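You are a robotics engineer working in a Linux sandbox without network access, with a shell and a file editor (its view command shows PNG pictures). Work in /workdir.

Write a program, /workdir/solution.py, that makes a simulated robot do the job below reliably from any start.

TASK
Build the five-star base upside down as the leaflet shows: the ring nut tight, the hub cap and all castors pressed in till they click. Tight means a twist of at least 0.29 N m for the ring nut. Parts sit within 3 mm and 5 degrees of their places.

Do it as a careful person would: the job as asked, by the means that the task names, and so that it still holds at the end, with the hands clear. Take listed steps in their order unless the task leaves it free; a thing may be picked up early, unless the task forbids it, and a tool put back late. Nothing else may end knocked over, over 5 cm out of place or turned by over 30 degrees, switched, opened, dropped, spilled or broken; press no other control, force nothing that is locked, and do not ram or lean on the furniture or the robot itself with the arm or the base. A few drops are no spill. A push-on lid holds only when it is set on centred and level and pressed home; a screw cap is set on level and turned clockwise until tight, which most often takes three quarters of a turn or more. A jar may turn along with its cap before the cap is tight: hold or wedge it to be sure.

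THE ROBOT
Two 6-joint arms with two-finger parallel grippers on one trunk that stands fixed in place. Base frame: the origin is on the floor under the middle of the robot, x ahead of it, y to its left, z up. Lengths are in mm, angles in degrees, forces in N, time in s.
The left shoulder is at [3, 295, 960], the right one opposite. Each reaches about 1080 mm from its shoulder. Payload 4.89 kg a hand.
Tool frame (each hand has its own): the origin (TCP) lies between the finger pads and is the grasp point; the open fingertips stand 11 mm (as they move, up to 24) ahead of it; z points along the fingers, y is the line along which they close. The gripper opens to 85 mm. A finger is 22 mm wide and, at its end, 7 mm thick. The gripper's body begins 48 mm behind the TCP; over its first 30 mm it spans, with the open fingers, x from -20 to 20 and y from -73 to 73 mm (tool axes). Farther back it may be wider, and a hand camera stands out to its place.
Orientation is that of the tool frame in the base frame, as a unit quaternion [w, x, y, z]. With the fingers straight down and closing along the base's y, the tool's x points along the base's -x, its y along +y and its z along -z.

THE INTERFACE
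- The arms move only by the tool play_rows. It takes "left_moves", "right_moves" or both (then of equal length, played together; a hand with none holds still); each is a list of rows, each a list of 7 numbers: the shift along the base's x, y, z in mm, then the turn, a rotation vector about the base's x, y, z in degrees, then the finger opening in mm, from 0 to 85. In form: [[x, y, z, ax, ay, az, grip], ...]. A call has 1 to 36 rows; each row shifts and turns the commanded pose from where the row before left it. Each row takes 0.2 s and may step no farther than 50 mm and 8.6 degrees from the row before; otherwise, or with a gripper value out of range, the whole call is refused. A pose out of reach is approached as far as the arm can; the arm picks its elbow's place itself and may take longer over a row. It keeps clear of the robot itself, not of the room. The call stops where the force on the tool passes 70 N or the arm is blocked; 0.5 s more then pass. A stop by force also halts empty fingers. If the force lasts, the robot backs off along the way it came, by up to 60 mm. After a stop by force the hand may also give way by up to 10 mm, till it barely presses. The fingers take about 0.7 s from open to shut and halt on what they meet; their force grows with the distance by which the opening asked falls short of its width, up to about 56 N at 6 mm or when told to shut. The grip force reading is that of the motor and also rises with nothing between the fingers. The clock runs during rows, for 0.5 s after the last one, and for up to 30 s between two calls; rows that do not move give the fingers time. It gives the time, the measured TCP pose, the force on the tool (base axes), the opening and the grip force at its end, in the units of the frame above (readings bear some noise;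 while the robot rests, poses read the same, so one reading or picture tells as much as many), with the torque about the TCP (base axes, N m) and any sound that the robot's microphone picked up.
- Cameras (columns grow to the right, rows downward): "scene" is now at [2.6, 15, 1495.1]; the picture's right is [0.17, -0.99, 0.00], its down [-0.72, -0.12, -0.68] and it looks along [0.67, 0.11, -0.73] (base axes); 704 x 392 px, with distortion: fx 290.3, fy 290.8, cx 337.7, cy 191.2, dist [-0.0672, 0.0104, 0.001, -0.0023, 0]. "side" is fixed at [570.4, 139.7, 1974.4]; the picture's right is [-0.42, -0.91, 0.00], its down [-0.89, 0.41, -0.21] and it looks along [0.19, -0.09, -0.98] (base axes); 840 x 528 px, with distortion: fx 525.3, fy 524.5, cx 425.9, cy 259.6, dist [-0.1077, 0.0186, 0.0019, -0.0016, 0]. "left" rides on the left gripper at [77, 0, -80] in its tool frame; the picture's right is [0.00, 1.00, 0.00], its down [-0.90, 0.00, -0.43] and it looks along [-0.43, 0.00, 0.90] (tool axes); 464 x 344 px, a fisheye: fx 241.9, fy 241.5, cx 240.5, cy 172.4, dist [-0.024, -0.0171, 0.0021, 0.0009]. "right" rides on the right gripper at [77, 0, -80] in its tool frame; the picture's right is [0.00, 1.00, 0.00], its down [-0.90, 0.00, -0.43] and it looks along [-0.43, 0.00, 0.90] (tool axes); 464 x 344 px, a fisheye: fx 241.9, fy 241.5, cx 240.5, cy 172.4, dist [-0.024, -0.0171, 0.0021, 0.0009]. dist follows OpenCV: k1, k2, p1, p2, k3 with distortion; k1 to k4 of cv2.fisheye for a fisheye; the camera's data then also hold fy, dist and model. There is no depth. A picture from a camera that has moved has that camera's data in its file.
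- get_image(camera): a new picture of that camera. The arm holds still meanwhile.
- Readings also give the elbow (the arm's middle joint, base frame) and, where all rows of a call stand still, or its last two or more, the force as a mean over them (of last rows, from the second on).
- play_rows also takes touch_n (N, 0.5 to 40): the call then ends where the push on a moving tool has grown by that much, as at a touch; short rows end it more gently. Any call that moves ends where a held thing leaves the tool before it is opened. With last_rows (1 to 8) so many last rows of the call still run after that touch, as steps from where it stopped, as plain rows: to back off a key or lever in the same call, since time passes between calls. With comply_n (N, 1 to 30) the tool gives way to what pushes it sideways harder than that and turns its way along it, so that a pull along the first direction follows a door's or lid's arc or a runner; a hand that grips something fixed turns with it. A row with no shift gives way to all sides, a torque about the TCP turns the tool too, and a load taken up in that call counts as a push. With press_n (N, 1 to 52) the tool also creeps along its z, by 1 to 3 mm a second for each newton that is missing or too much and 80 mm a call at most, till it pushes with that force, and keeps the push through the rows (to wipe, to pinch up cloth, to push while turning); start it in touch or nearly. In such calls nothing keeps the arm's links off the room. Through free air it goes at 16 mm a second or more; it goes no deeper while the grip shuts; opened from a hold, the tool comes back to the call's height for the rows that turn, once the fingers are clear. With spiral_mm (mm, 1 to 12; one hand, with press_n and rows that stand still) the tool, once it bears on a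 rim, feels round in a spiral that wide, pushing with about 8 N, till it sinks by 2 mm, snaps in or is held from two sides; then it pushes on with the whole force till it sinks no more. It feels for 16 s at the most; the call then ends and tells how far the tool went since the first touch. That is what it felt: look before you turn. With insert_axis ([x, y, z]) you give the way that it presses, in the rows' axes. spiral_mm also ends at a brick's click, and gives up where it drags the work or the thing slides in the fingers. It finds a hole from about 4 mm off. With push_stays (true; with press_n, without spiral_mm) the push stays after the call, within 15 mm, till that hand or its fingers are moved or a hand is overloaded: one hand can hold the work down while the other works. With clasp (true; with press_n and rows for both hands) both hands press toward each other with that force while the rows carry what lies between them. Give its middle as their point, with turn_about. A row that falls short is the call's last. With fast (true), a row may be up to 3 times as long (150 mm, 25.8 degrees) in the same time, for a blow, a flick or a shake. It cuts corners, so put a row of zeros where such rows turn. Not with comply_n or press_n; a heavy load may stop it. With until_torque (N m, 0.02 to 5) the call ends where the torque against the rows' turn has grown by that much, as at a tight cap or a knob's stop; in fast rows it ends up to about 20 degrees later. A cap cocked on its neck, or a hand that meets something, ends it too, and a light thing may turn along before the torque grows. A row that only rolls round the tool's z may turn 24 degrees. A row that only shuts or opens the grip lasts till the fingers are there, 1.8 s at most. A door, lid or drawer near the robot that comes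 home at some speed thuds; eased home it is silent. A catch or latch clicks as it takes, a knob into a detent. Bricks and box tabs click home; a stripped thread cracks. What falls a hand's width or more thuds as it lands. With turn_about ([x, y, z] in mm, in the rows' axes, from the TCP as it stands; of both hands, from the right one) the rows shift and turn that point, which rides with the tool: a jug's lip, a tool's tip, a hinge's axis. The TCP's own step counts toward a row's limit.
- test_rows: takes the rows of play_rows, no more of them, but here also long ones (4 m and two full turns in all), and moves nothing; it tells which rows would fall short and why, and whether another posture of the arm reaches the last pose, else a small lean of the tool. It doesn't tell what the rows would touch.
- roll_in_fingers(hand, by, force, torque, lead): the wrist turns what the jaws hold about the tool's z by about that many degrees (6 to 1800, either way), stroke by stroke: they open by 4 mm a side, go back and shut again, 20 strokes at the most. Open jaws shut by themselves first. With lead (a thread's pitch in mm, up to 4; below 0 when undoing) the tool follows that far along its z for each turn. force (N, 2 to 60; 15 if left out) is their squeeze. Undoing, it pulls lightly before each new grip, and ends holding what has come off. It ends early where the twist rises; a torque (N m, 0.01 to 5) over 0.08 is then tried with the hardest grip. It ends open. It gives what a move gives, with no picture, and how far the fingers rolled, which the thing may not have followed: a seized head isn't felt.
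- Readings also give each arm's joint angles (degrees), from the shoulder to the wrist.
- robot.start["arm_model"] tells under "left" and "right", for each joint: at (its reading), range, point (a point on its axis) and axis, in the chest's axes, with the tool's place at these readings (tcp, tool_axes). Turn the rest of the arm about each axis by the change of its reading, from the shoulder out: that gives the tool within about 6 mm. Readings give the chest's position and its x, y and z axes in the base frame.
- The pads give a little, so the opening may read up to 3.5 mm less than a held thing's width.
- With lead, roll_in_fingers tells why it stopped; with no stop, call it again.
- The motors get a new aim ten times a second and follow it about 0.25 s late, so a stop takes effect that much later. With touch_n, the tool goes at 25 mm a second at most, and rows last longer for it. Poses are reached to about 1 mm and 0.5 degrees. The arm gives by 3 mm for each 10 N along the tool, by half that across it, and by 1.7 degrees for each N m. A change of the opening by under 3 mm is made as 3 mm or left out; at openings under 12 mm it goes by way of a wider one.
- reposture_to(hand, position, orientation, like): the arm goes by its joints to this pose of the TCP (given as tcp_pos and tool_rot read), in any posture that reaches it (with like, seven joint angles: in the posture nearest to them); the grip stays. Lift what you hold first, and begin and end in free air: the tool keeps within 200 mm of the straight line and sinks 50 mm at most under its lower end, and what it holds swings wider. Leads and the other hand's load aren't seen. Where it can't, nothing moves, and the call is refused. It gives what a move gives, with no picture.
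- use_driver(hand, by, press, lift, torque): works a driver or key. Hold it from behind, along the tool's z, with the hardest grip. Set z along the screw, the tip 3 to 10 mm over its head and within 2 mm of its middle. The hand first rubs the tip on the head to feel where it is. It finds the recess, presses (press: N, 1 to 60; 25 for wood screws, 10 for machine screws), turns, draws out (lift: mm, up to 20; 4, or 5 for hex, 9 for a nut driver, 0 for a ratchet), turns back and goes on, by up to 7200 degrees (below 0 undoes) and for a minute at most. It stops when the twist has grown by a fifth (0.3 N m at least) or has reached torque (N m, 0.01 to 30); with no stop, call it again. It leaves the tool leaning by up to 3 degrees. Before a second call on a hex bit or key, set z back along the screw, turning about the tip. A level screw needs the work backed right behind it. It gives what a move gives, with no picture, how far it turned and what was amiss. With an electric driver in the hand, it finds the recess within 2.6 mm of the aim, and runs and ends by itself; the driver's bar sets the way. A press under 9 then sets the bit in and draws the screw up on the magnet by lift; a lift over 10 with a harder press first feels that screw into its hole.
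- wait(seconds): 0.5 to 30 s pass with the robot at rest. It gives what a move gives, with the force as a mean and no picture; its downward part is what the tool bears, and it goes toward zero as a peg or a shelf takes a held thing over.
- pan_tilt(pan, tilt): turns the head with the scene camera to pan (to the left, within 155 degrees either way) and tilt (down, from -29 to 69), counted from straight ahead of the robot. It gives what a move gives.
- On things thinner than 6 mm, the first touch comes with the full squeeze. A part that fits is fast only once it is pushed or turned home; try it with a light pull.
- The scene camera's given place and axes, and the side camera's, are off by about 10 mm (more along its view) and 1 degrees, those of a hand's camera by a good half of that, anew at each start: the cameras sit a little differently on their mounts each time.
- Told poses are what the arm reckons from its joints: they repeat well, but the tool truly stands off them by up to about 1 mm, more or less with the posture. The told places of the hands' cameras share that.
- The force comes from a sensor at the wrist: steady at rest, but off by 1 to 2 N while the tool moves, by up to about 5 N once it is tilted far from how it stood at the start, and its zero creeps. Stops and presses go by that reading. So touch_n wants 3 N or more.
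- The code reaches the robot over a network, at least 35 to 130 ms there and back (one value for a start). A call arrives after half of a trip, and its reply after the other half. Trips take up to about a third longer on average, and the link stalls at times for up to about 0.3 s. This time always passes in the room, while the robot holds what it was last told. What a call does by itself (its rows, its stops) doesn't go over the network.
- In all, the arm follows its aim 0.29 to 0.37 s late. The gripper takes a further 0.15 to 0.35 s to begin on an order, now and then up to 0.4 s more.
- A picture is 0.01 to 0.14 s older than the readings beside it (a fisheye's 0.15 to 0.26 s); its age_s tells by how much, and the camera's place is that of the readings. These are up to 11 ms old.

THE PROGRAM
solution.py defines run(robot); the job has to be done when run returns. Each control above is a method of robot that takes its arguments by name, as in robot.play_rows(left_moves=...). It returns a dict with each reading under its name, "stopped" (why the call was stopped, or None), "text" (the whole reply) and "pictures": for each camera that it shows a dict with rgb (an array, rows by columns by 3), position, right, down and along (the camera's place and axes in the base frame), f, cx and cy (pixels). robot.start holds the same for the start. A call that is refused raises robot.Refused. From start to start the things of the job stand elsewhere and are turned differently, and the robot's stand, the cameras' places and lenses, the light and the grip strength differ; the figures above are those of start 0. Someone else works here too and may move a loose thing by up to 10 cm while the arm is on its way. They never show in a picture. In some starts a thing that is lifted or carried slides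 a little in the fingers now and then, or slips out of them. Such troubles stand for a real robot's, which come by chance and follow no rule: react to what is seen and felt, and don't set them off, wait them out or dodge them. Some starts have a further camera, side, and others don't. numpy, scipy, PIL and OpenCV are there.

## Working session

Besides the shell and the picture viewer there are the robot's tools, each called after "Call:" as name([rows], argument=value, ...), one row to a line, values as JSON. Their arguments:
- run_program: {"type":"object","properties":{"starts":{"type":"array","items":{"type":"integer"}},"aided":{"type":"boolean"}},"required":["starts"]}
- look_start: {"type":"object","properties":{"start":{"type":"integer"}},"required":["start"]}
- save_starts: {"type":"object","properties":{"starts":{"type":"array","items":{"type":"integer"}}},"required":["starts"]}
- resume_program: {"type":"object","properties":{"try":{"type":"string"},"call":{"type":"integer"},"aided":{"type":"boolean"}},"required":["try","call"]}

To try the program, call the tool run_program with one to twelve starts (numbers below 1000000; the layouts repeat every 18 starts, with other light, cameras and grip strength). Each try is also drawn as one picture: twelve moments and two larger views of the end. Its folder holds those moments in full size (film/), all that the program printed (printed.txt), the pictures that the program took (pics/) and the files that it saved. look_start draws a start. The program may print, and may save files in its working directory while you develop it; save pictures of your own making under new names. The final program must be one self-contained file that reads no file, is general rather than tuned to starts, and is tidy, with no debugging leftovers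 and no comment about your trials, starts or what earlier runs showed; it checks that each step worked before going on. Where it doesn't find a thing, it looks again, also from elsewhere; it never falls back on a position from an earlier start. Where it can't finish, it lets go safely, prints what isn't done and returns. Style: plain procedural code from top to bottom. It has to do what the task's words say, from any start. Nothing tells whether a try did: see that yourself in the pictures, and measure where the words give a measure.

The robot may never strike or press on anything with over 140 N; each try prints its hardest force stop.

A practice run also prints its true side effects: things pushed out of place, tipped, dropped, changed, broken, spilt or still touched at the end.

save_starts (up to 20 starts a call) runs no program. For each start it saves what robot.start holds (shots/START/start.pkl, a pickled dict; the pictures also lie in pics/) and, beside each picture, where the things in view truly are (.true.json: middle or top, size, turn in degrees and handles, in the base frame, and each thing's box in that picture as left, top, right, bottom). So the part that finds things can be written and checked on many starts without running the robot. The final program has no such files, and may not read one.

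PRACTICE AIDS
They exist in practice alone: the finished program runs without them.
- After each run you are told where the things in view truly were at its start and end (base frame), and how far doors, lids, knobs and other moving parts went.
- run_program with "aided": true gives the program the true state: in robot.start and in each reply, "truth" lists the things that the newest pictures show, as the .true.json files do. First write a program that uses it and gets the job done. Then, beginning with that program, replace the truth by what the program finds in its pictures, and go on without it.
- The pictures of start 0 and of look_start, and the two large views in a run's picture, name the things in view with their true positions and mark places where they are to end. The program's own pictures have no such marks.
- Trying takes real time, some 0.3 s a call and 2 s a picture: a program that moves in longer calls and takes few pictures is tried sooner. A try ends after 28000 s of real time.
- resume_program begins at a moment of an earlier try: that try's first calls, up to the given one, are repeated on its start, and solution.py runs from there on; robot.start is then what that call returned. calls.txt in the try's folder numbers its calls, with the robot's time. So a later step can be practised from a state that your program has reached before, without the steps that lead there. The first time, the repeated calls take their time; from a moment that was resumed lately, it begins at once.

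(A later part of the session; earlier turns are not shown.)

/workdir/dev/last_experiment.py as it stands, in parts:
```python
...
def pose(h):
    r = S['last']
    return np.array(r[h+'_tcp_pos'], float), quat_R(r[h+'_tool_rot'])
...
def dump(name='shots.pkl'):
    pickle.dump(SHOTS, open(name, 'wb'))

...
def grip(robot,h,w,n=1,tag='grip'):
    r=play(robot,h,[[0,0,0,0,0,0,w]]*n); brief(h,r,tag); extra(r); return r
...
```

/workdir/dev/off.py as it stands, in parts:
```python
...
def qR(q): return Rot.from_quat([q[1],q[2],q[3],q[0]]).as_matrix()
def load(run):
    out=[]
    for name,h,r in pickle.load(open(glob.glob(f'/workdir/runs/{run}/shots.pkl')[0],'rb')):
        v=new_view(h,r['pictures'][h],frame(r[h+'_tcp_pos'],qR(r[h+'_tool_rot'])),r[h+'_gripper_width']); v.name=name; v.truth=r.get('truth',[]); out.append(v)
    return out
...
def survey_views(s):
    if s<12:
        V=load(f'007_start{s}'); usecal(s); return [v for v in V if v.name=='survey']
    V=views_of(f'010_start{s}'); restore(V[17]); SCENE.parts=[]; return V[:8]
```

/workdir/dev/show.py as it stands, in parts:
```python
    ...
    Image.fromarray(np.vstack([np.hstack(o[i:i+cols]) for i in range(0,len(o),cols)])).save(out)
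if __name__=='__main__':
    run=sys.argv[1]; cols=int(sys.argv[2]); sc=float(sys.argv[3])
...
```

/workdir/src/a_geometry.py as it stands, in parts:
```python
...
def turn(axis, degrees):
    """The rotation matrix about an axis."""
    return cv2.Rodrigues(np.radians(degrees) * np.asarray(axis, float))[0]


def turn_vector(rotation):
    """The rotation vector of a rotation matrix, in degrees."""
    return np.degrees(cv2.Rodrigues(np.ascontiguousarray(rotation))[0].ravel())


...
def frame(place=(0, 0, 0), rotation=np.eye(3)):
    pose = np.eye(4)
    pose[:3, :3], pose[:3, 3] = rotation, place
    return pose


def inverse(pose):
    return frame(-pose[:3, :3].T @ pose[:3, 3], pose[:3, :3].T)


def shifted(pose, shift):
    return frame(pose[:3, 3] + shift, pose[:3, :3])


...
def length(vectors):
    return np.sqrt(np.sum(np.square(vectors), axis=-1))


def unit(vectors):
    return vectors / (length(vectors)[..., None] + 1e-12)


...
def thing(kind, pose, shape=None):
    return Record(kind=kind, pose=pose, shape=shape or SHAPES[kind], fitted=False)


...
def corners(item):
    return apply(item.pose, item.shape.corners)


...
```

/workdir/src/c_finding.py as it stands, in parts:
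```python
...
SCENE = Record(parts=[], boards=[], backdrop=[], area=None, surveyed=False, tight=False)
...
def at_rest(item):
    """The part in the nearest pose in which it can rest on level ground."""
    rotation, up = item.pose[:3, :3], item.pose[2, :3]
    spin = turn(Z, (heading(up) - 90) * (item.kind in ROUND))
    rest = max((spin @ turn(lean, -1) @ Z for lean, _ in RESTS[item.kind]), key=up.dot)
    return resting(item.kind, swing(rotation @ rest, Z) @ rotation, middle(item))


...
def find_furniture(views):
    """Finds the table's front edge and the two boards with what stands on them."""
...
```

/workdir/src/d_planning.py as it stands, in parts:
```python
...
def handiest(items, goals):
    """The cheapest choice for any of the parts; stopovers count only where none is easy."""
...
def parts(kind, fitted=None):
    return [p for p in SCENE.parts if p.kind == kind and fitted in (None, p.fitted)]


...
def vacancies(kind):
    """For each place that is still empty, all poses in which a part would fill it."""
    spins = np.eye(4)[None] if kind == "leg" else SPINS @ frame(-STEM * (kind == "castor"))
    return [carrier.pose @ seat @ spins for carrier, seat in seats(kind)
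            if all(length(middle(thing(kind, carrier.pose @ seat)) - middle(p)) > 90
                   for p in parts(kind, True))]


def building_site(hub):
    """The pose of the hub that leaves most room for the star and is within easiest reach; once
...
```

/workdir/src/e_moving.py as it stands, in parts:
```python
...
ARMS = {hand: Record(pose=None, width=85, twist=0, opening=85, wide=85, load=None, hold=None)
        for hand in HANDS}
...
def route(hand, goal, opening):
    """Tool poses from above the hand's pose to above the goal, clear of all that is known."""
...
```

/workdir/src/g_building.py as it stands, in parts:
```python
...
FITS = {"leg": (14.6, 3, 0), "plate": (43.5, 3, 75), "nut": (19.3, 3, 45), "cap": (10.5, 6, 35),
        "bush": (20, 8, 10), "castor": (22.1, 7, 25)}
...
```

View /workdir/runs/012_start18/film.png

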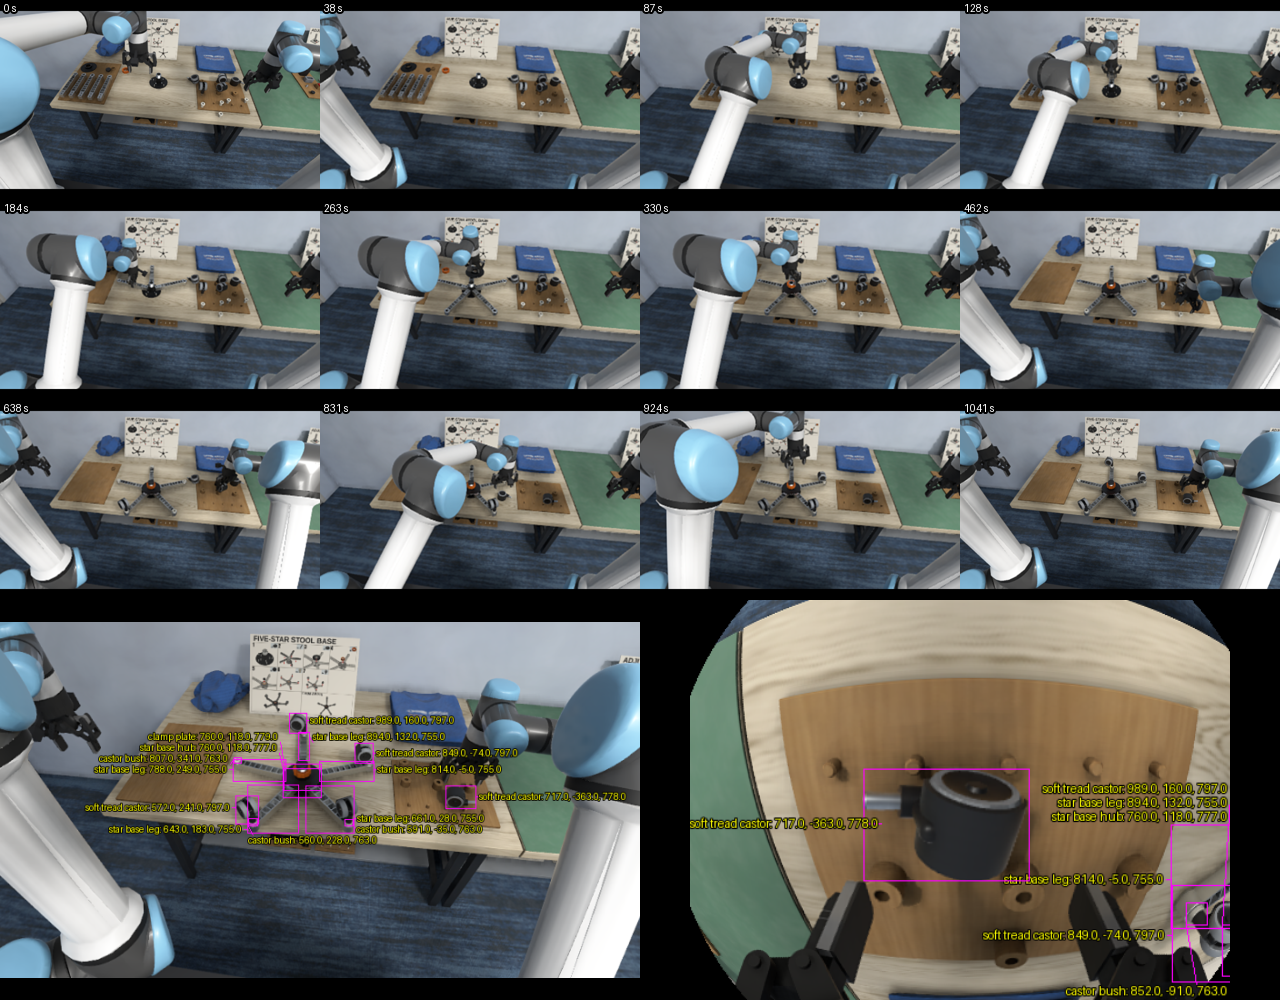

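```bash
cd /workdir; awk '$1>=630 && $1<=650' runs/012_start18/log.txt | cut -c1-220; echo; awk '$1>=70 && $1<=175' runs/012_start22/log.txt | grep -v "   check" | cut -c1-200 | head -70
```

```text
 630.5    . r 9 [ 784.6 -318.6  873.7] lean 0 roll -147 F [ 0.8 -0.2 -0.8] Mz 0.02 w 85.1  
 630.5    view 80 right
 630.5 inspect 0.58 castor [ 790.5 -315.3  803.8] z[ 0.01 -0.05  1.  ] yaw 34.1 moved [ 0.7  0.8 -0.8] [ 0.1  0.  -0.4]
 630.5 choice right 1.4 True 0 castor [ 790.5 -315.3  803.8] z[ 0.01 -0.05  1.  ] yaw 34.1
 633.5    . r 5 [ 790.1 -316.   855.8] lean 2 roll -143 F [ 0.3 -0.1 -0.7] Mz 0.01 w 55.3  
 636.3    . r 11 touch_=5 [ 791.4 -315.7  810.8] lean 3 roll -143 F [ 0.6  0.3 -0.9] Mz 0.01 w 55.3  
 638.3    . r 1 [ 791.5 -315.7  810.9] lean 3 roll -143 F [ 0.4 -0.1 -1.1] Mz -0.02 w 43.2  
 641.3    . r 26 [ 723.5 -190.1  857.1] lean 2 roll -82 F [ 0.2  0.2 -1.2] Mz -0.01 w 23.6 the held thing left the tool; the comman 
 641.3 MISHAP the castor slipped out of the fingers
 643.0    . r 1 [ 723.5 -190.3  857.1] lean 2 roll -82 F [ 0.6 -0.3 -1.3] Mz 0.0 w 55.6  
 643.8    . r 1 [ 723.2 -191.3  882.3] lean 2 roll -82 F [ 1.  -0.3 -1. ] Mz 0.02 w 55.6  
 646.9    . r 12 [ 560.1 -559.2 1000.1] lean 0 roll 30 F [ 0.5  0.1 -0.7] Mz 0.02 w 55.6  

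  79.1    . l 11 [899.6 252.7 855.5] lean 0 roll -28 F [ 0.2 -0.3 -0.1] Mz 0.02 w 85.2  
  79.1    view 16 left
  81.7    . l 8 [903.5 255.9 845.6] lean 0 roll 17 F [0.  0.3 0.7] Mz 0.02 w 85.2  
  81.7    view 17 left
  81.7 inspect 0.84 hub [897.7 254.1 776.7] z[-0. -0.  1.] yaw 14.0 moved [ 0.  -0.1  0. ] [-0.1 -0.   0. ]
  81.7 choice left 0.0 True 0 hub [897.7 254.1 776.7] z[-0. -0.  1.] yaw 14.0
  84.3    . l 6 [897.8 254.1 839.6] lean 0 roll 16 F [-0.1  0.   1.3] Mz 0.02 w 45.2  
  86.7    . l 8 touch_=5 [897.7 254.  805.3] lean 0 roll 16 F [-0.1  0.   0.2] Mz 0.02 w 45.2  
  88.9    . l 1 [897.7 254.2 805.4] lean 0 roll 16 F [ 0.4 -0.4  0.3] Mz 0.01 w 34.4  
  91.1    . l 10 [797.8 313.3 828.6] lean 0 roll -4 F [ 0.6 -0.2  0.3] Mz 0.01 w 0.0 the held thing left the tool; the comman 
  91.1 MISHAP the hub slipped out of the fingers
  92.9    . l 1 [798.  312.9 828.6] lean 0 roll -5 F [ 0.6 -0.1  0.3] Mz 0.01 w 44.8  
  93.8    . l 1 [798.1 313.  853.3] lean 0 roll -5 F [ 0.3 -0.3 -0.1] Mz 0.0 w 44.8  
  95.6    . l 5 [798.3 313.  923.4] lean 0 roll -5 F [ 0.2  0.1 -0.4] Mz 0.0 w 44.8  
  98.1    . l 8 [647.9 167.2 958.3] lean 0 roll 41 F [0.7 0.4 0.3] Mz 0.0 w 84.8  
  98.1    view 18 left
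 100.2    . l 6 [839.7 168.2 957.4] lean 0 roll 38 F [-0.1  0.1  0.2] Mz 0.0 w 84.8  
 100.2    view 19 left
 102.9    . l 8 [838.2 488.  958.1] lean 0 roll 15 F [-0.2 -0.2  0.2] Mz 0.01 w 84.8  
 102.9    view 20 left
 105.3    . l 6 [648.5 486.9 957.7] lean 0 roll 10 F [ 0.3 -0.3 -0.1] Mz 0.01 w 84.8  
 105.3    view 21 left
 107.9    . l 8 [ 560.5  640.3 1001. ] lean 0 roll -38 F [0.3 0.2 0. ] Mz 0.02 w 84.8  
 110.9    . r 11 [ 648.3 -167.   958.2] lean 0 roll -41 F [-0.4 -0.2  0.5] Mz -0.02 w 85.2  
 110.9    view 22 right
 113.1    . r 6 [ 838.7 -167.8  958.1] lean 0 roll -39 F [-0.2 -0.3  0.2] Mz -0.01 w 85.2  
 113.1    view 23 right
 115.9    . r 9 [791.1  89.  946.9] lean 12 roll -56 F [0.4 0.8 0.4] Mz 0.0 w 85.2  
 115.9    view 24 right
 118.3    . r 7 [649.1 112.5 957.4] lean 0 roll -62 F [ 0.2 -0.2  0.5] Mz -0.02 w 85.2  
 118.3    view 25 right
 118.3    search 0 0.77 hub [842.1 294.  776.7] z[ 0. -0.  1.] yaw 1.0
 118.3 stock {'hub': 1, 'plate': 1, 'leg': 5, 'castor': 5, 'nut': 1, 'bush': 5, 'cap': 1}
 118.3 choice left 0.0 True 0 hub [842.1 294.  776.7] z[ 0. -0.  1.] yaw 1.0
 131.0    . r 15 [ 559.5 -560.3 1000.3] lean 0 roll 30 F [-0.1  0.1  0. ] Mz -0.02 w 85.2  
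 134.2    . l 12 [843.4 293.1 855. ] lean 0 roll -45 F [ 0.2 -0.1  0.2] Mz 0.01 w 84.8  
 134.2    view 26 left
 136.9    . l 8 [848.2 293.6 845.6] lean 0 roll -1 F [0.1 0.  0.5] Mz 0.01 w 84.8  
 136.9    view 27 left
 136.9 inspect 0.83 hub [842.7 292.9 776.7] z[-0. -0.  1.] yaw 1.0 moved [ 0.5 -1.  -0. ] [ 0. -0. -0.]
 136.9 choice left 0.0 True 0 hub [842.7 292.9 776.7] z[-0. -0.  1.] yaw 1.0
 139.5    . l 6 [842.9 293.  839.4] lean 0 roll 0 F [0.3 0.  0.4] Mz 0.01 w 44.8  
 141.9    . l 8 touch_=5 [843.2 293.  806.5] lean 0 roll 0 F [0.2 0.1 0.5] Mz 0.02 w 44.8  
 143.3    . l 1 [843.3 293.1 806.5] lean 0 roll 1 F [-0.4  1.1  1.2] Mz 0.04 w 34.4  
 145.7    . l 8 [788.2 302.5 822.4] lean 0 roll -0 F [ 0.3 -0.2 -7.7] Mz 0.02 w 34.4  
 147.8    . l 7 touch_=5 [788.8 302.7 806.3] lean 0 roll -0 F [-0.1 -0.7 -6.6] Mz 0.0 w 34.4 the force on the tool changed by as much 
 149.2    . l 1 [788.9 302.7 806.5] lean 0 roll -0 F [-0.4  0.2  0.1] Mz 0.01 w 44.8  
 150.3    . l 1 [788.6 302.6 831.9] lean 0 roll -0 F [ 0.7  0.4 -0.3] Mz 0.0 w 44.8  
 152.7    . l 8 [789.4 303.6 854.8] lean 0 roll 44 F [ 0.3 -0.2  0.3] Mz 0.02 w 84.8  
 152.7    view 28 left
 155.3    . l 8 [794.3 302.8 844.9] lean 0 roll -1 F [ 0.2  0.2 -0.1] Mz 0.02 w 84.8  
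 155.3    view 29 left
 155.3 inspect 0.84 hub [788.4 302.6 776.7] z[-0. -0.  1.] yaw 1.0 moved [0.4 0.1 0. ] [ 0. -0.  0.]
 155.3 choice left 0.0 True 0 leg [772.8 587.7 764. ] z[ 0. -0.  1.] yaw -0.0
 160.1    . l 10 [773.6 588.6 842.3] lean 0 roll 21 F [ 0.4 -0.1  0.5] Mz 0.01 w 84.8  
 160.1    view 30 left
 162.7    . l 8 [778.8 587.7 833.3] lean 0 roll -23 F [0.7 0.2 0.5] Mz 0.02 w 84.8  
 162.7    view 31 left
 162.7 inspect 0.85 leg [773.4 587.2 764. ] z[ 0. -0.  1.] yaw 0.0 moved [ 0.6 -0.7  0. ] [0.  0.  0.1]
 162.7 choice left 0.0 True 0 leg [773.4 587.2 764. ] z[ 0. -0.  1.] yaw 0.0
 165.7    . l 5 [760.6 587.  808.1] lean 0 roll -24 F [-0.2 -0.4  0.5] Mz 0.02 w 38.8  
 167.8    . l 7 touch_=5 [761.9 587.  782. ] lean 0 roll -24 F [-0.1  0.   0.7] Mz 0.01 w 38.8  
 169.4    . l 1 [761.8 587.  782.1] lean 0 roll -24 F [-0.8 -0.1  0.7] Mz 0.01 w 28.0  
 173.8    . l 18 [911.  305.7 809.6] lean 0 roll -0 F [ 0.1 -0.1 -1.4] Mz 0.02 w 28.0  
 173.8    view 32 left
 173.8 hold 0.84 moved [-0.2 -0.8  0.1] [-0.1  0.1 -0.1]
 173.8 base 0.79 11 moved [-0.4 -0.5  0. ] [ 0. -0.  0.]
 173.8 carrier 0.78 moved [-0. -0.  0.] [ 0. -0. -0.]
```

```bash
cd /workdir; for s in 18 22; do echo == $s; grep -E "hold|left [-0-9]|stroke|confirm" runs/012_start$s/log.txt | grep -v "   \." | grep -v view | cut -c1-100 | paste -sd' ' | sed -E 's/ +/ /g; s/ ([0-9.]+ hold)/\n\1/g' | cut -c1-210; done
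```

```text
== 18
 48.9 calibrated left 4 0.85 hub [851.8 79.9 776.7] z[-0. -0. 1.] yaw 11.7 [0.8 0.6 0.7] [-0.1 0 48.9 choice left 0.0 True 115 hub [851.8 79.9 776.7] z[-0. -0. 1.] yaw 11.7 84.6 choice left 0.0 True 115 hub [85
121.0 hold 0.85 moved [-0.1 -0.7 -0.1] [-0.1 0.2 -0.2] 127.0 left -0.4 [0. 0.1] 131.3 confirm 0.91 moved [-0.3 0. -0.1] [-0.1 0.1 0.4] 131.3 choice left 0.1 True 0 leg [738. 472.9 764. ] z[-0. -0. 1.] yaw 0.0 1
149.3 hold 0.94 moved [-0.4 -1.5 -0.2] [-0.2 0.1 -0.4] 155.3 left -0.2 [0. 0.2] 159.6 confirm 0.92 moved [ 0.4 0.1 -0.5] [-0. -0. 0.3] 159.6 choice left 0.2 True 0 leg [738. 534.8 764. ] z[0. 0. 1.] yaw -0.1 16
178.0 hold 0.83 moved [-0. -0.3 0.1] [ 0. 0.1 -0.1] 183.7 left -0.1 [-0.1 -0.1] 188.0 confirm 0.85 moved [-0.3 0.1 -0.2] [-0.1 0. 0. ] 188.0 choice left 0.5 True 0 leg [738.1 596.8 764. ] z[0. 0. 1.] yaw -0.1 1
205.6 hold 0.96 moved [-0.9 0.3 0.1] [ 0. 0.2 -0.1] 211.6 left -0.1 [0.2 0.5] 215.9 confirm 0.98 moved [ 0.1 0.5 -0.3] [-0.1 0. -0.2] 215.9 choice left 0.9 True 0 leg [738. 658.9 763.9] z[0. 0. 1.] yaw -0.1 222
235.9 hold 0.87 moved [-0.3 0.2 -0.1] [ 0.1 0. -0.2] 241.8 left 0.2 [0.6 0.1] 246.1 confirm 0.95 moved [ 0.8 0.6 -0.2] [0. 0. 0.3] 246.1 choice left 1.4 True 1 plate [949.1 617.1 758. ] z[0. 0. 1.] yaw 3.4 252.
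263.2 hold 0.78 moved [-0.9 -0.5 -0.1] [ 0. 0. -0.] 270.7 left 0.7 [ 0.4 -0.6] 275.0 confirm 0.9 moved [ 0.1 -0. 0.1] [ 0. 0. -0.] 275.0 choice left 0.3 True 0 nut [946.2 330.2 748.9] z[ 0. -0. 1.] yaw 2.8 280.
289.9 hold 0.66 moved [-0. -0.2 0. ] [-0. 0.3 0. ] 297.7 left 0.0 [-0.4 0.1] 301.5 confirm 0.78 moved [-0.7 0.3 0.1] [ 0. -0.1 -0.1] 324.0 stroke None 0 344.4 stroke None 0 364.6 stroke None 0 388.8 stroke stop
406.3 hold 0.85 moved [-1.4 -0.1 2.6] [ 0. -0.1 -0. ] 411.2 left -1.0 [ 0.9 -0.1] 417.2 confirm 0.82 moved [-1.3 0.5 -0.2] [-0. -0.1 0. ]
438.6 hold 0.74 moved [-2. 0.8 2.5] [0.1 0.1 0. ] 453.4 left 6.6 [-1.7 2.7] 458.1 confirm 0.92 moved [ 0.3 -0.2 -0. ] [ 0. -0. -0.]
474.0 hold 0.91 moved [-0.1 0.4 0. ] [ 0. -0.3 -0. ] 479.0 left 4.5 [-0.8 -0.3] 483.3 confirm 0.96 moved [-0.3 -0.2 -0.1] [ 0. -0.1 0. ] 483.3 choice left 0.0 True 0 bush [ 662.3 -197.7 762.6] z[-0. -0. 1.] yaw
505.6 hold 0.89 moved [ 0.8 -0.3 0.2] [-0. -0.3 -0. ] 510.7 left 4.4 [0.1 0.1] 515.0 confirm 0.94 moved [ 0.2 0. -0. ] [ 0. 0. -0.]
533.4 hold 0.75 moved [0.3 0.8 0.1] [ 0.1 -0.3 0. ] 542.2 left 5.5 [-2.7 -0.8] 546.5 confirm 0.96 moved [-0.3 -0. -0.1] [ 0. -0. 0.] 546.5 choice left 2.4 True 4 bush [ 689.2 -309.5 762.6] z[-0. -0. 1.] yaw -0.
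571.3 hold 0.82 moved [ 0.7 -0.4 0.2] [-0.1 -0.2 0. ] 576.3 left 4.0 [0.1 0.2] 580.8 confirm 0.95 moved [-0.7 -0.4 -0.1] [ 0. -0. 0.]
605.6 hold 0.75 moved [-1.6 1. -0.2] [1. 7.9 0.4] 615.6 left 5.5 [-0.9 0.6] 622.4 confirm 0.54 moved [0.5 1.1 1. ] [0.1 0. 0.6]
699.0 hold 0.73 moved [-0.3 1.9 -0.8] [ 1.4 1.3 -0.1] 704.9 left 4.6 [0.2 0.3] 711.5 confirm 0.57 moved [0.8 0.9 0.5] [0.1 0.1 1. ]
734.1 hold 0.77 moved [-0.6 1.1 0.5] [0.3 0.5 0.5] 739.9 left 3.5 [0.4 0.3] 748.5 confirm 0.85 moved [0.1 0.2 0.5] [-0.4 0.1 0.4] 748.5 choice left 9.4 True 6 castor [ 719.5 -347.3 775.2] z[ 0.18 0.98 -0.05] ya
848.7 hold 0.72 moved [ 0.2 -0.4 -0.7] [ 0. 0.3 -0. ] 854.4 left 3.6 [ 0.6 -0.5] 863.0 confirm 0.86 moved [0.7 0.1 0.2] [-0.2 0.3 0.2]
== 22
 55.3 calibrated left 4 0.87 hub [897.7 254.1 776.7] z[ 0. -0. 1.] yaw 13.9 [-0.5 3.9 3. ] [ 0.3 55.3 choice left 0.0 True 0 hub [897.7 254.1 776.7] z[ 0. -0. 1.] yaw 13.9 81.7 choice left 0.0 True 0 hub [897.7
173.8 hold 0.84 moved [-0.2 -0.8 0.1] [-0.1 0.1 -0.1] 180.2 left -0.2 [0.1 0. ] 184.9 confirm 0.91 moved [ 0. -0.5 -0.2] [0. 0. 0.3] 184.9 choice left 0.2 True 0 leg [772.8 650.2 764. ] z[ 0. -0. 1.] yaw 0.0 19
203.9 hold 0.77 moved [ 0.3 -0.7 -0.4] [-0.1 0. -0.2] 210.2 left 0.4 [ 0.2 -0.2] 215.0 confirm 0.82 moved [ 0.1 -0. -0.4] [ 0.1 0.1 -0.4] 215.0 choice left 0.2 True 0 leg [773. 711.6 764. ] z[ 0. -0. 1.] yaw 0.
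234.6 hold 0.94 moved [-0.7 -0.2 0.2] [ 0. -0. -0.1] 244.6 left 1.6 [ 0.2 -0.7] 249.4 confirm 0.95 moved [-0. -0.1 -0. ] [0.1 0. 0.3] 249.4 choice left 0.7 True 0 leg [772.8 773.8 764. ] z[-0. -0. 1.] yaw 0.0 2
270.5 hold 0.8 moved [-0.2 -0.7 0. ] [-0. -0.2 -0.2] 276.7 left 0.0 [ 0.4 -0.3] 281.6 confirm 0.93 moved [ 0.4 0.4 -0.3] [0.2 0.1 0.2] 281.6 choice left 0.7 True 0 leg [772.8 835.9 764. ] z[0. 0. 1.] yaw 0.0 28
301.1 hold 0.94 moved [-0.2 -0.3 0.1] [-0. -0.2 -0.2] 307.4 left 0.3 [-0. 0.4] 312.2 confirm 0.99 moved [ 0. -0.5 -0.5] [-0.1 0.3 0.2] 312.2 choice left 2.8 True 4 plate [984. 793.9 758. ] z[0. 0. 1.] yaw -2.2 
336.4 hold 0.85 moved [-2.3 -0.2 3.3] [0. 0.5 0. ] 346.9 left -1.5 [1. 1.1] 351.6 confirm 0.9 moved [-0.7 0.5 0.1] [ 0. -0. 0.1] 351.6 choice left 1.1 True 1 nut [984.5 677.1 757.9] z[0. 0. 1.] yaw 2.7 357.8 ch
368.7 hold 0.66 moved [-1.6 -0.6 2.5] [-0. -0.5 -0. ] 377.6 left -1.9 [1.2 0.4] 381.9 confirm 0.81 moved [-0.6 -0.2 -0.2] [-0. -0. 0.] 406.2 stroke None 0 427.0 stroke None 0 448.5 stroke None 0 477.2 stroke st
494.4 hold 0.68 moved [ 0.2 -0.1 0.1] [ 0. 0.2 -0. ] 501.4 left 1.7 [-0.5 0.3] 508.2 confirm 0.76 moved [-1.2 0.6 -0.1] [ 0. -0. -0.]
528.5 hold 0.62 moved [0.2 1. 0.1] [ 0.1 -0.1 0. ] 538.1 left 3.9 [ 0.3 -1.9] 542.9 confirm 0.94 moved [ 0. -0.4 -0. ] [ 0.1 -0. 0. ] 542.9 choice left 0.0 True 0 bush [643.7 -78.6 753.6] z[-0. -0. 1.] yaw -0.9
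564.6 hold 0.9 moved [-1.4 -0.1 2.7] [-0. -0. 0.] 574.1 left 2.1 [ 1.3 -1. ] 578.9 confirm 0.92 moved [-0.1 -0.7 0. ] [ 0. -0. -0.] 578.9 choice left 0.0 True 0 bush [740. 60.6 753.6] z[0. 0. 1.] yaw -2.8 584.8
596.3 hold 0.71 moved [ 0.2 -0.3 0.1] [-0.1 -0.2 0. ] 604.8 left 4.5 [-0. 0.5] 609.6 confirm 0.94 moved [-0.3 -0.3 -0.1] [ 0. -0. -0.]
632.6 hold 0.4 moved [-4.5 -0.1 -2.1] [-0. -6.9 -0. ] 646.1 left 4.2 [ 0.3 -3.2] 650.7 confirm 0.96 moved [ 0.5 -0.9 0. ] [0.1 0. 0. ] 677.1 choice left 1.2 True 1 bush [728.7 109.2 753.6] z[ 0. -0. 1.] yaw -60
698.4 hold 0.78 moved [0.5 0.3 0.1] [ 0. -0.2 -0. ] 708.2 left 3.9 [-1.2 -2.3] 713.0 confirm 0.95 moved [-0.5 -0.1 -0.1] [ 0. -0. 0.]
739.5 hold 0.8 moved [ 0.2 1.2 -0.4] [-0.8 0.5 0.8] 745.8 left 4.1 [0.5 0.3] 754.8 confirm 0.51 moved [0.3 0.4 0.3] [-0. -0.1 0.1]
780.7 hold 0.7 moved [-1.3 0.6 -1. ] [-6.2 -0.6 7.6] 787.0 left 2.9 [0. 0.6] 794.6 confirm 0.81 moved [-0.2 0.3 0.8] [-0.3 -0.2 0.2] 794.6 choice left 6.3 True 15 castor [ 901.8 -153.6 809.4] z[ 0. -0.01 1. ] y
822.7 hold 0.63 moved [ 0.7 -0.8 0.8] [ 2.3 -0.8 -2.6] 828.9 left 3.0 [0.4 0.2] 838.0 confirm 0.86 moved [-0. -0. 0.8] [ 0.3 0.3 -0.2] 838.0 choice left 11.2 False 108 castor [924.5 53.9 760.8] z[-0.66 0.75 0.0
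887.4 hold 0.72 moved [ 0.1 -0.4 -0.5] [-0.4 0.1 0.1] 893.5 left 3.3 [0.2 0.2] 900.7 confirm 0.75 moved [ 0.5 -0.1 0.5] [-0.1 0.1 -0.1] 928.5 choice left 4.1 True 14 castor [733.4 105.5 761.5] z[ 0.87 0.5 -0. ]
954.3 hold 0.66 moved [ 0.7 -0.3 -0.3] [-0.3 -0.1 0.2] 960.3 left 3.0 [0.3 0.2] 968.1 confirm 0.76 moved [ 0.3 -0. 0.5] [-0.1 0. 0.1]
```

```bash
cd /workdir; cat dev/off.py; echo ------; cat tmp/t10.py; echo ------; cat dev/build.py; echo -----; wc -l dev/mock.py; python3 -c "import mujoco" ; python3 -c "import pybullet"
```

```text
import os; os.environ["OMP_NUM_THREADS"]=os.environ["OPENBLAS_NUM_THREADS"]="1"
import glob,pickle,sys,time,cv2; cv2.setNumThreads(1)
for f in sorted(glob.glob('/workdir/src/[a-y]_*.py')): exec(compile(open(f).read(),f,'exec'))
sys.path.insert(0,'/workdir/dev')
from show import mont
from scipy.spatial.transform import Rotation as Rot
np.set_printoptions(suppress=True,linewidth=200,precision=2)
def qR(q): return Rot.from_quat([q[1],q[2],q[3],q[0]]).as_matrix()
def load(run):
    out=[]
    for name,h,r in pickle.load(open(glob.glob(f'/workdir/runs/{run}/shots.pkl')[0],'rb')):
        v=new_view(h,r['pictures'][h],frame(r[h+'_tcp_pos'],qR(r[h+'_tool_rot'])),r[h+'_gripper_width']); v.name=name; v.truth=r.get('truth',[]); out.append(v)
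    return out
def overlay(v,items,others=(),zoom=3,crop=None,found=False,gam=0.75):
    im=cv2.resize((255*(v.rgb/255.)**gam).astype(np.uint8),None,fx=zoom,fy=zoom,interpolation=cv2.INTER_CUBIC)
    for it in items:
        l=outline(v,it,list(others) or items)
        if not len(l.points): continue
        for p,w in zip(project(v,apply(it.pose,l.points)),l.weight):
            cv2.circle(im,tuple(int(x) for x in np.round((p+0.5)*zoom-0.5)),1,(255,0,0) if w==1 else (0,255,0),-1)
    if crop:
        c=(project(v,middle(items[0]))*zoom).astype(int); im=cv2.getRectSubPix(im,(crop,crop),(float(c[0]),float(c[1])))
    return im
def mountvec(h): return np.r_[MOUNT[h][:3,3],turn_vector(MOUNT[h][:3,:3])]
def say(it): return '%s %s z%s yaw %.1f'%(it.kind,middle(it).round(1),it.pose[:3,2].round(2),heading(it.pose[:3,0]))
def truehub(V): 
    t=[t for v in V for t in v.truth if 'hub' in t['name']][0]; return thing('hub',frame([*t['centre'][:2],740],turn(Z,t['yaw']+90)))
def usecal(s):
    c=pickle.load(open('/workdir/tmp/cal.pkl','rb'))[s]; MOUNT.update(c[0]); WOOD.update(c[1])

import json
def truths(s):
    T={}
    for f in glob.glob(f'/workdir/shots/{s}/pics/*.true.json'):
        d=json.load(open(f))
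        for t in (d if isinstance(d,list) else d['things']): T[(t['name'],tuple(t['centre']))]=t
    return list(T.values())
def boxcentre(it):
    c=apply(it.pose,it.shape.corners); return (c.min(0)+c.max(0))/2

def views_of(run):
    out=[]
    with open(f'/workdir/runs/{run}/views.pkl','rb') as f:
        while True:
            try: r=pickle.load(f)
            except EOFError: break
            v=Record(**r); v.rgb=cv2.imdecode(r['rgb'],cv2.IMREAD_COLOR); v.gripper=thing('hand',r['gripper'][0],hand_shape(round(r['gripper'][1]))); out.append(v)
    return out
def restore(v):
    MOUNT.update(v.mount); WOOD.update(v.wood); SCENE.boards=[thing(k,p) for k,p in v.boards]; SCENE.parts=[]
    for k,p,f,h in v.parts:
        it=thing(k,p); it.fitted=f; it.held=h; SCENE.parts.append(it)
def showv(run,idx,cols=3,zoom=1.3,over=True):
    V=views_of(run); ims=[]
    for i in idx:
        restore(V[i]); ims.append(overlay(V[i],SCENE.parts if over and WOOD else [],zoom=zoom))
    mont(ims,cols,labels=idx); return V

VERBOSE=False
def trace(*w):
    if VERBOSE: print(*w)
def survey_views(s):
    if s<12:
        V=load(f'007_start{s}'); usecal(s); return [v for v in V if v.name=='survey']
    V=views_of(f'010_start{s}'); restore(V[17]); SCENE.parts=[]; return V[:8]
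------
exec(open('dev/off.py').read())
ROT=float(os.environ.get('ROT',0))
for s in map(int,sys.argv[1:]):
    V=survey_views(s); find_furniture(V)
    SCENE.parts=[thing(k,p) for k,p in pickle.load(open(f'tmp/parts{s}.pkl','rb'))]
    for p in SCENE.parts:
        r=at_rest(p)
        if p.kind!='castor' and length(corners(r)-corners(p)).max()<6: p.pose=r.pose
    t0=time.time(); hub=parts('hub')[0]; site=building_site(hub); out=['%d site %s %.0f (%.1fs)'%(s,(site[:2,3]-(SCENE.area[0,0],0)),heading(site[:3,0]),time.time()-t0)]
    c=handiest([hub],np.array([site@frame(rotation=r) for r in STAR])); hub.pose=site; hub.fitted=True; out.append('hub %s %.1f'%(c.hand[0],c.cost))
    for kind in ('leg','plate','nut','cap','bush','castor'):
        o=kind+':'; t0=time.time()
        if kind=='cap':
            for p in base(): p.pose=turned(p.pose,turn(Z,ROT*(-1)**s),hub.pose[:3,3].copy())
        for n in range(14):
            L=parts(kind,False)
            if not L: break
            c=handiest(L,np.concatenate(vacancies(kind)))
            if not np.isfinite(c.cost): o+=" STUCK"; break

            T=c.pose@c.grip.pose; T2=c.target@c.grip.pose
            o+=' %s%s%.0f(%d>%d)'%(c.hand[0],'' if c.direct else '*',c.cost,angle_between(T[:3,2],-Z)+.5,angle_between(T2[:3,2],-Z)+.5); c.item.pose=c.target; c.item.fitted=c.direct
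            if not c.direct: c.item.pose=at_rest(c.item).pose
        out.append(o+' [%.0fs]'%(time.time()-t0))
    print('\n   '.join([' '.join(out[:2])+' '+out[2],' '.join(out[3:6]),*out[6:]]),flush=True)
------
import glob,sys,re
final='final' in sys.argv
out=[]
for f in sorted(glob.glob('/workdir/src/*.py')):
    if final and 'z_debug' in f: continue
    s=open(f).read()
    if final: s=''.join(l for l in s.splitlines(True) if not l.rstrip().endswith('#DBG'))
    out.append(s.strip('\n'))
open(sys.argv[-1] if sys.argv[-1].endswith('.py') and len(sys.argv)>1 else '/workdir/solution.py','w').write('\n\n\n'.join(out)+'\n')
-----
87 dev/mock.pyTraceback (most recent call last):
  File "<string>", line 1, in <module>
    import pybullet
ModuleNotFoundError: No module named 'pybullet'
```

```bash
cd /workdir; cat dev/mock.py
```

```text
"""kinematic mock: python3 dev/mock.py START  (runs in tmp/mockSTART)"""
import os,sys
exec(open('/workdir/dev/off.py').read())
S=int(sys.argv[1]); opts=sys.argv[2:]
V=survey_views(S); find_furniture(V)
W=[thing(k,p) for k,p in pickle.load(open(f'/workdir/tmp/parts{S}.pkl','rb'))]
for p in W:
    if p.kind!='castor': p.pose=at_rest(p).pose
B=list(SCENE.boards); FRONT=SCENE.area[0,0]; v0=V[0]
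rng=np.random.default_rng(S); TM={h:frame(rng.normal(0,3,3),turn(rng.normal(0,.35,3),1)) for h in HANDS}
uu,vv=np.meshgrid(np.arange(464),np.arange(344)); d=(np.stack([uu,vv],-1).reshape(-1,2)-v0.centre)/v0.focus; b=length(d); a=b.copy()
for _ in range(8): a=b/(1+a**2*np.polyval(v0.bend[::-1],a**2))
RAYS=np.c_[d/(b[:,None]+1e-9)*np.sin(a)[:,None],np.cos(a)]
CAM=frame((77,0,-80),np.array([[0,1,0],[-0.9028,0,-0.4302],[-0.4302,0,0.9028]]).T)
COL=np.array([(190,165,140),(105,75,50),(30,30,30),(95,95,95),(150,150,150),(110,110,110),(170,170,170),(55,55,55),(4,4,4),(215,210,200),(190,70,20),(40,40,40)],float)
class Robot:
    class Refused(Exception): pass
    def __init__(s):
        s.p={'left':frame((559,45,1024),DOWN),'right':frame((490,-418,1028),DOWN)}; s.w={h:85. for h in HANDS}; s.held={h:None for h in HANDS}; s.t=0; s.nut=0; s.M=0; s.picks=0; s.start=s.reply(None,'')
    def reply(s,stop,text):
        r=dict(t=s.t,stopped=stop,text=text)
        for h in HANDS:
            q=Rot.from_matrix(s.p[h][:3,:3]).as_quat(); r.update({h+'_tcp_pos':s.p[h][:3,3].round(1).tolist(),h+'_tool_rot':np.r_[q[3],q[:3]].round(3).tolist(),h+'_gripper_width':s.w[h],h+'_ft_force':[0,0,0],h+'_moment':[0,0,s.M]})
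        return r
    def floor(s,it):
        hub=[p for p in W if p.kind=='hub'][0]; k=it.kind
        seats={'leg':[hub.pose@frame(r@X*PIN,r) for r in STAR],'plate':[hub.pose@frame(29.8*Z)],'nut':[hub.pose@frame((54-6.4*min(s.nut,1090)/1090)*Z)],'cap':[hub.pose@frame(62.8*Z)],
               'bush':[p.pose@frame((SOCKET,0,9.8)) for p in W if p.kind=='leg'],'castor':[p.pose@frame(4.9*Z) for p in W if p.kind=='bush']}.get(k,[])
        pt=apply(it.pose,STEM*(k=='castor'))
        for se in seats:
            e=length((pt-se[:3,3])[:2])
            if e<6: s.err=e; s.seat=se; return pt[2]-se[2,3]
        s.err=None
        return corners(it)[:,2].min()-(TOP+9*any(np.all(abs(apply(inverse(b.pose),middle(it))[:2])<b.shape.corners.max(0)[:2]) for b in B))
    def play_rows(s,left_moves=None,right_moves=None,fast=False,touch_n=None,press_n=None,until_torque=None,**kw):
        h='left' if left_moves else 'right'; R=np.array(left_moves or right_moves); stop=None; text=''
        assert len(R)<=36 and R.shape[1]==7 and R[:,6].min()>=0 and R[:,6].max()<=85
        for r in R:
            rv=length(r[3:6]); roll=rv>0 and abs(unit(r[3:6])@s.p[h][:3,2])>.9999 and not r[:3].any()
            assert length(r[:3])<=50*(3 if fast else 1) and rv<=(25.8 if fast else 24.001 if roll else 8.601),(r,fast)
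        for r in R:
            s.t+=.2; old=s.p[h]; s.p[h]=frame(old[:3,3]+r[:3],turn(r[3:6],1)@old[:3,:3]); T=s.p[h]
            if wrist(h,T[:3,3],T[:3,2]).stretch>820 or abs(roll_of(h,T))>174: print('REACH',s.t,h,T[:3,3],wrist(h,T[:3,3],T[:3,2]).stretch,roll_of(h,T))
            if s.held[h] and r[6]>s.w[h]:
                it=s.held[h][0]; s.held[h]=None; s.M=0; gap=s.floor(it); it.pose=shifted(it.pose,-gap*Z)
                if s.err is not None: it.pose=shifted(it.pose,(s.seat[:3,3]-apply(it.pose,STEM*(it.kind=='castor'))))
                if s.err is None: it.pose=at_rest(it).pose
                print('%.0f released'%s.t,h,it.kind,'gap %.1f'%gap,'err',s.err and round(s.err,2),'tilt %.1f'%angle_between(it.pose[:3,2],Z),flush=True)
            if not s.held[h]:
                s.w[h]=float(r[6])
                if r[6]==0:
                    for it in W:
                        if length(middle(it)-T[:3,3])>120: continue
                        g=np.array([(x,0,fingertip(30)-z) for x in np.linspace(-10,10,9) for z in np.linspace(1,30,12)]); f=[]
                        for sg in (1,-1):
                            eye=apply(T,np.array([0,sg*3000.,10])); f.append((3000-cast([it],eye,unit(apply(T,g)-eye))[0]).max())
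                        if np.isfinite(f[0]+f[1]) and max(f)<42 and min(f)>0:
                            it.pose=shifted(it.pose,-T[:3,1]*(f[0]-f[1])/2*(it.kind!='nut' or not s.nut)); s.held[h]=(it,inverse(T)@it.pose); s.w[h]=float(f[0]+f[1]); s.picks+=1
            if s.held[h]:
                it,hold=s.held[h]; it.pose=T@hold; gap=s.floor(it)
                if it.kind=='nut' and s.err is not None and gap<1 and r[5]<0 and press_n:
                    s.nut+=-r[5]; s.M=.05+max(0,s.nut-1090)*.02
                    if until_torque and s.M>until_torque+.05: stop='torque'
                if (gap<0 and touch_n) or press_n:
                    s.p[h]=shifted(T,-gap*Z); it.pose=s.p[h]@hold
                    if touch_n and r[2]<0: stop='touch'
                    if press_n and press_n>30: text='heard: snap'
                elif gap<-4: print('HELD SUNK',s.t,it.kind,gap)
            pts=apply(s.p[h],hand_points(round(s.w[h]),round(s.w[h])))
            if r[:6].any():
                near=[p for p in W+B if not (s.held[h] and p is s.held[h][0]) and length((middle(p)-T[:3,3])[:2])<330]
                for p in near:
                    loc=apply(inverse(p.pose),pts); out=np.maximum.reduceat(loc@p.shape.normals.T-p.shape.offsets,p.shape.firsts,axis=1)
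                    if out.min()<-1: print('HIT %.1f'%s.t,h,p.kind,round(out.min(),1))
            if stop: break
        s.t+=.6
        return s.reply(stop,text)
    def get_image(s,camera):
        told=s.p[camera]@CAM; C=told@TM[camera]; rays=RAYS@C[:3,:3].T; eye=C[:3,3]
        far,paint,nor=cast(W+B+[thing('hand',s.p[camera],hand_shape(round(s.w[camera])))],eye,rays)
        rgb=COL[paint]*(.8+.2*nor[:,2:3]); x=eye[0]+rays[:,0]*(TOP-eye[2])/np.minimum(rays[:,2],-1e-3)
        rgb[(paint==TABLE)&((x<FRONT)|(x>1400))]=(120,125,135)
        rgb=cv2.GaussianBlur(rgb.reshape(344,464,3),(0,0),.6)+rng.normal(0,2,(344,464,3)); s.t+=.2
        return dict(pictures={camera:dict(rgb=rgb.clip(0,255).astype(np.uint8),position=told[:3,3],right=told[:3,0],down=told[:3,1],along=told[:3,2],f=v0.focus[0],fy=v0.focus[1],cx=v0.centre[0],cy=v0.centre[1],dist=v0.bend)})
d=f'/workdir/tmp/mock{S}'; os.system(f'rm -rf {d}; mkdir -p {d}'); os.chdir(d)
G={}; exec(compile(open('/workdir/solution.py').read(),'/workdir/solution.py','exec'),G)
t0=time.time(); G['run'](Robot()); print('real',time.time()-t0)
```

```bash
cd /workdir; python3 -c "import mujoco; print(mujoco.__version__)"; ls tmp/parts*.pkl | wc -l; cat tmp/t3.py
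```

```text
3.10.0
16
exec(open('dev/off.py').read())
for s in map(int,sys.argv[1:]):
    V=survey_views(s); T=truths(s); found=[]; find_furniture(V); print(s,'area',SCENE.area.ravel().round())
    for kind,n in COUNTS.items():
        t0=time.time(); f=search(kind,V,found,n,SCENE.area); out=[]
        for it in f:
            c=boxcentre(it); tt=[t for t in T if t['name'].endswith(kind)]
            d=min([length((c-t['centre'])[:2]) for t in tt] or [-1])
            out.append('%.2f(%d,%d°)'%(it.merit,d,angle_between(it.pose[:3,2],Z)))
        print(s,kind,'%.1fs'%(time.time()-t0),*out,'MISSING'*(len(f)<n),flush=True); found+=f[:n]
    pickle.dump([(p.kind,p.pose) for p in found],open(f'tmp/parts{s}.pkl','wb'))
```

```bash
cd /workdir; cp -r src tmp/src_v12; cat > dev/drops.py <<'E'
"""own drop model (my prisms): python3 dev/drops.py N S.. -> tmp/dropsS.pkl"""
exec(open('dev/off.py').read())
import mujoco
MASS=dict(hub=.7,leg=.14,plate=.1,nut=.03,cap=.008,bush=.005,castor=.09)
def geoms(item,name,meshes):
    out=''
    for i,p in enumerate(item.shape.prisms):
        if np.ptp(p.corners,axis=0).min()<.5: continue
        key=f'{item.kind.replace(" ","_")}{i}'; meshes[key]=' '.join('%.5f'%x for x in (p.corners/1000).ravel()); out+=f'<geom type="mesh" mesh="{key}"/>'
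    return out
def pq(pose):
    q=Rot.from_matrix(pose[:3,:3]).as_quat(); return 'pos="%f %f %f" quat="%f %f %f %f"'%(*(pose[:3,3]/1000),q[3],*q[:3])
def model(item,others):
    M={}; body=''.join(f'<body {pq(o.pose)}>{geoms(o,"",M)}</body>' for o in others)
    me=f'<body {pq(item.pose)}><freejoint/>{geoms(item,"",M)}</body>'; front=SCENE.area[0,0]/1000
    xml=f'''<mujoco><option timestep="0.001" cone="elliptic"/><default><geom friction="0.6 0.005 0.0004" condim="6" solref="0.004 0.7" density="1200"/></default>
    <asset>{"".join(f'<mesh name="{k}" vertex="{v}"/>' for k,v in M.items())}</asset><worldbody><geom type="box" pos="{front+.4} 0.2 0.72" size="0.4 1 0.02"/>{body}{me}</worldbody></mujoco>'''
    return mujoco.MjModel.from_xml_string(xml)
def drop(m,pose,vel,rng):
    d=mujoco.MjData(m); q=Rot.from_matrix(pose[:3,:3]).as_quat(); d.qpos[:]=np.r_[pose[:3,3]/1000,q[3],q[:3]]; d.qvel[:]=np.r_[vel/1000,rng.normal(0,3,3)]
    for k in range(30):
        mujoco.mj_step(m,d,100)
        if d.qpos[2]<.6: return None
        if k>3 and abs(d.qvel[:3]).max()<.002 and abs(d.qvel[3:]).max()<.1: break
    return frame(d.qpos[:3]*1000,qR(d.qpos[3:]))
if __name__=='__main__':
  N=int(sys.argv[1])
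  for s in map(int,sys.argv[2:]):
    rng=np.random.default_rng(s); V=survey_views(s); find_furniture(V); cases=[]; t0=time.time()
    SCENE.parts=[thing(k,p) for k,p in pickle.load(open(f'tmp/parts{s}.pkl','rb'))]
    for p in SCENE.parts:
        r=at_rest(p)
        if p.kind!='castor' and length(corners(r)-corners(p)).max()<6: p.pose=r.pose
    hub=parts('hub')[0]; hub.pose=building_site(hub); hub.fitted=True
    for kind in ('leg','plate','nut','cap','bush','castor'):
        for n in range(14):
            L=parts(kind,False)
            if not L: break
            c=handiest(L,np.concatenate(vacancies(kind)))
            if not np.isfinite(c.cost): print('STUCK'); break
            arm=ARMS[c.hand]; arm.pose=c.pose@c.grip.pose; arm.width=c.grip.width; arm.load=c.item; arm.hold=inverse(c.grip.pose)
            goal=shifted(c.target@c.grip.pose,(FITS[kind][0]+22)*Z); way=route(c.hand,goal,None); arm.load=None
            m=model(c.item,SCENE.boards+[p for p in SCENE.parts if p is not c.item])
            for _ in range(N):
                i=rng.integers(0,min(len(way)-1,5)); u=rng.random(); a,b=way[i],way[i+1]
                T=frame(a[:3,3]*(1-u)+b[:3,3]*u,turn(turn_vector(b[:3,:3]@a[:3,:3].T),u)@a[:3,:3])
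                end=drop(m,T@arm.hold,unit((b-a)[:3,3])*150,rng)
                cases.append((kind,end,[(p.kind,p.pose,p.fitted) for p in SCENE.parts if p is not c.item]))
            c.item.pose=c.target; c.item.fitted=c.direct
            if not c.direct: c.item.pose=at_rest(c.item).pose
    pickle.dump(cases,open(f'tmp/drops{s}.pkl','wb')); print(s,len(cases),'off the table',[c[0] for c in cases if c[1] is None],'%.0fs'%(time.time()-t0),flush=True)
E
(python3 dev/drops.py 3 0 1 2 3 4 5 6 7 > tmp/d0.txt 2>&1 &) ; python3 dev/drops.py 3 8 9 10 11 12 13 14 15; sleep 5; cat tmp/d0.txt
```

```text
8 66 off the table ['leg', 'bush'] 22s
9 69 off the table ['bush', 'bush'] 27s
10 63 off the table ['bush'] 23s
11 69 off the table ['castor'] 28s
12 75 off the table ['castor', 'castor'] 32s
13 63 off the table ['castor'] 23s
14 60 off the table ['bush'] 21s
15 63 off the table [] 24s
0 57 off the table [] 18s
1 69 off the table [] 29s
2 60 off the table ['castor'] 18s
3 66 off the table ['castor'] 22s
4 66 off the table ['bush', 'castor'] 21s
5 60 off the table ['bush'] 20s
6 66 off the table ['bush', 'castor', 'castor'] 28s
7 69 off the table ['castor'] 30s
```

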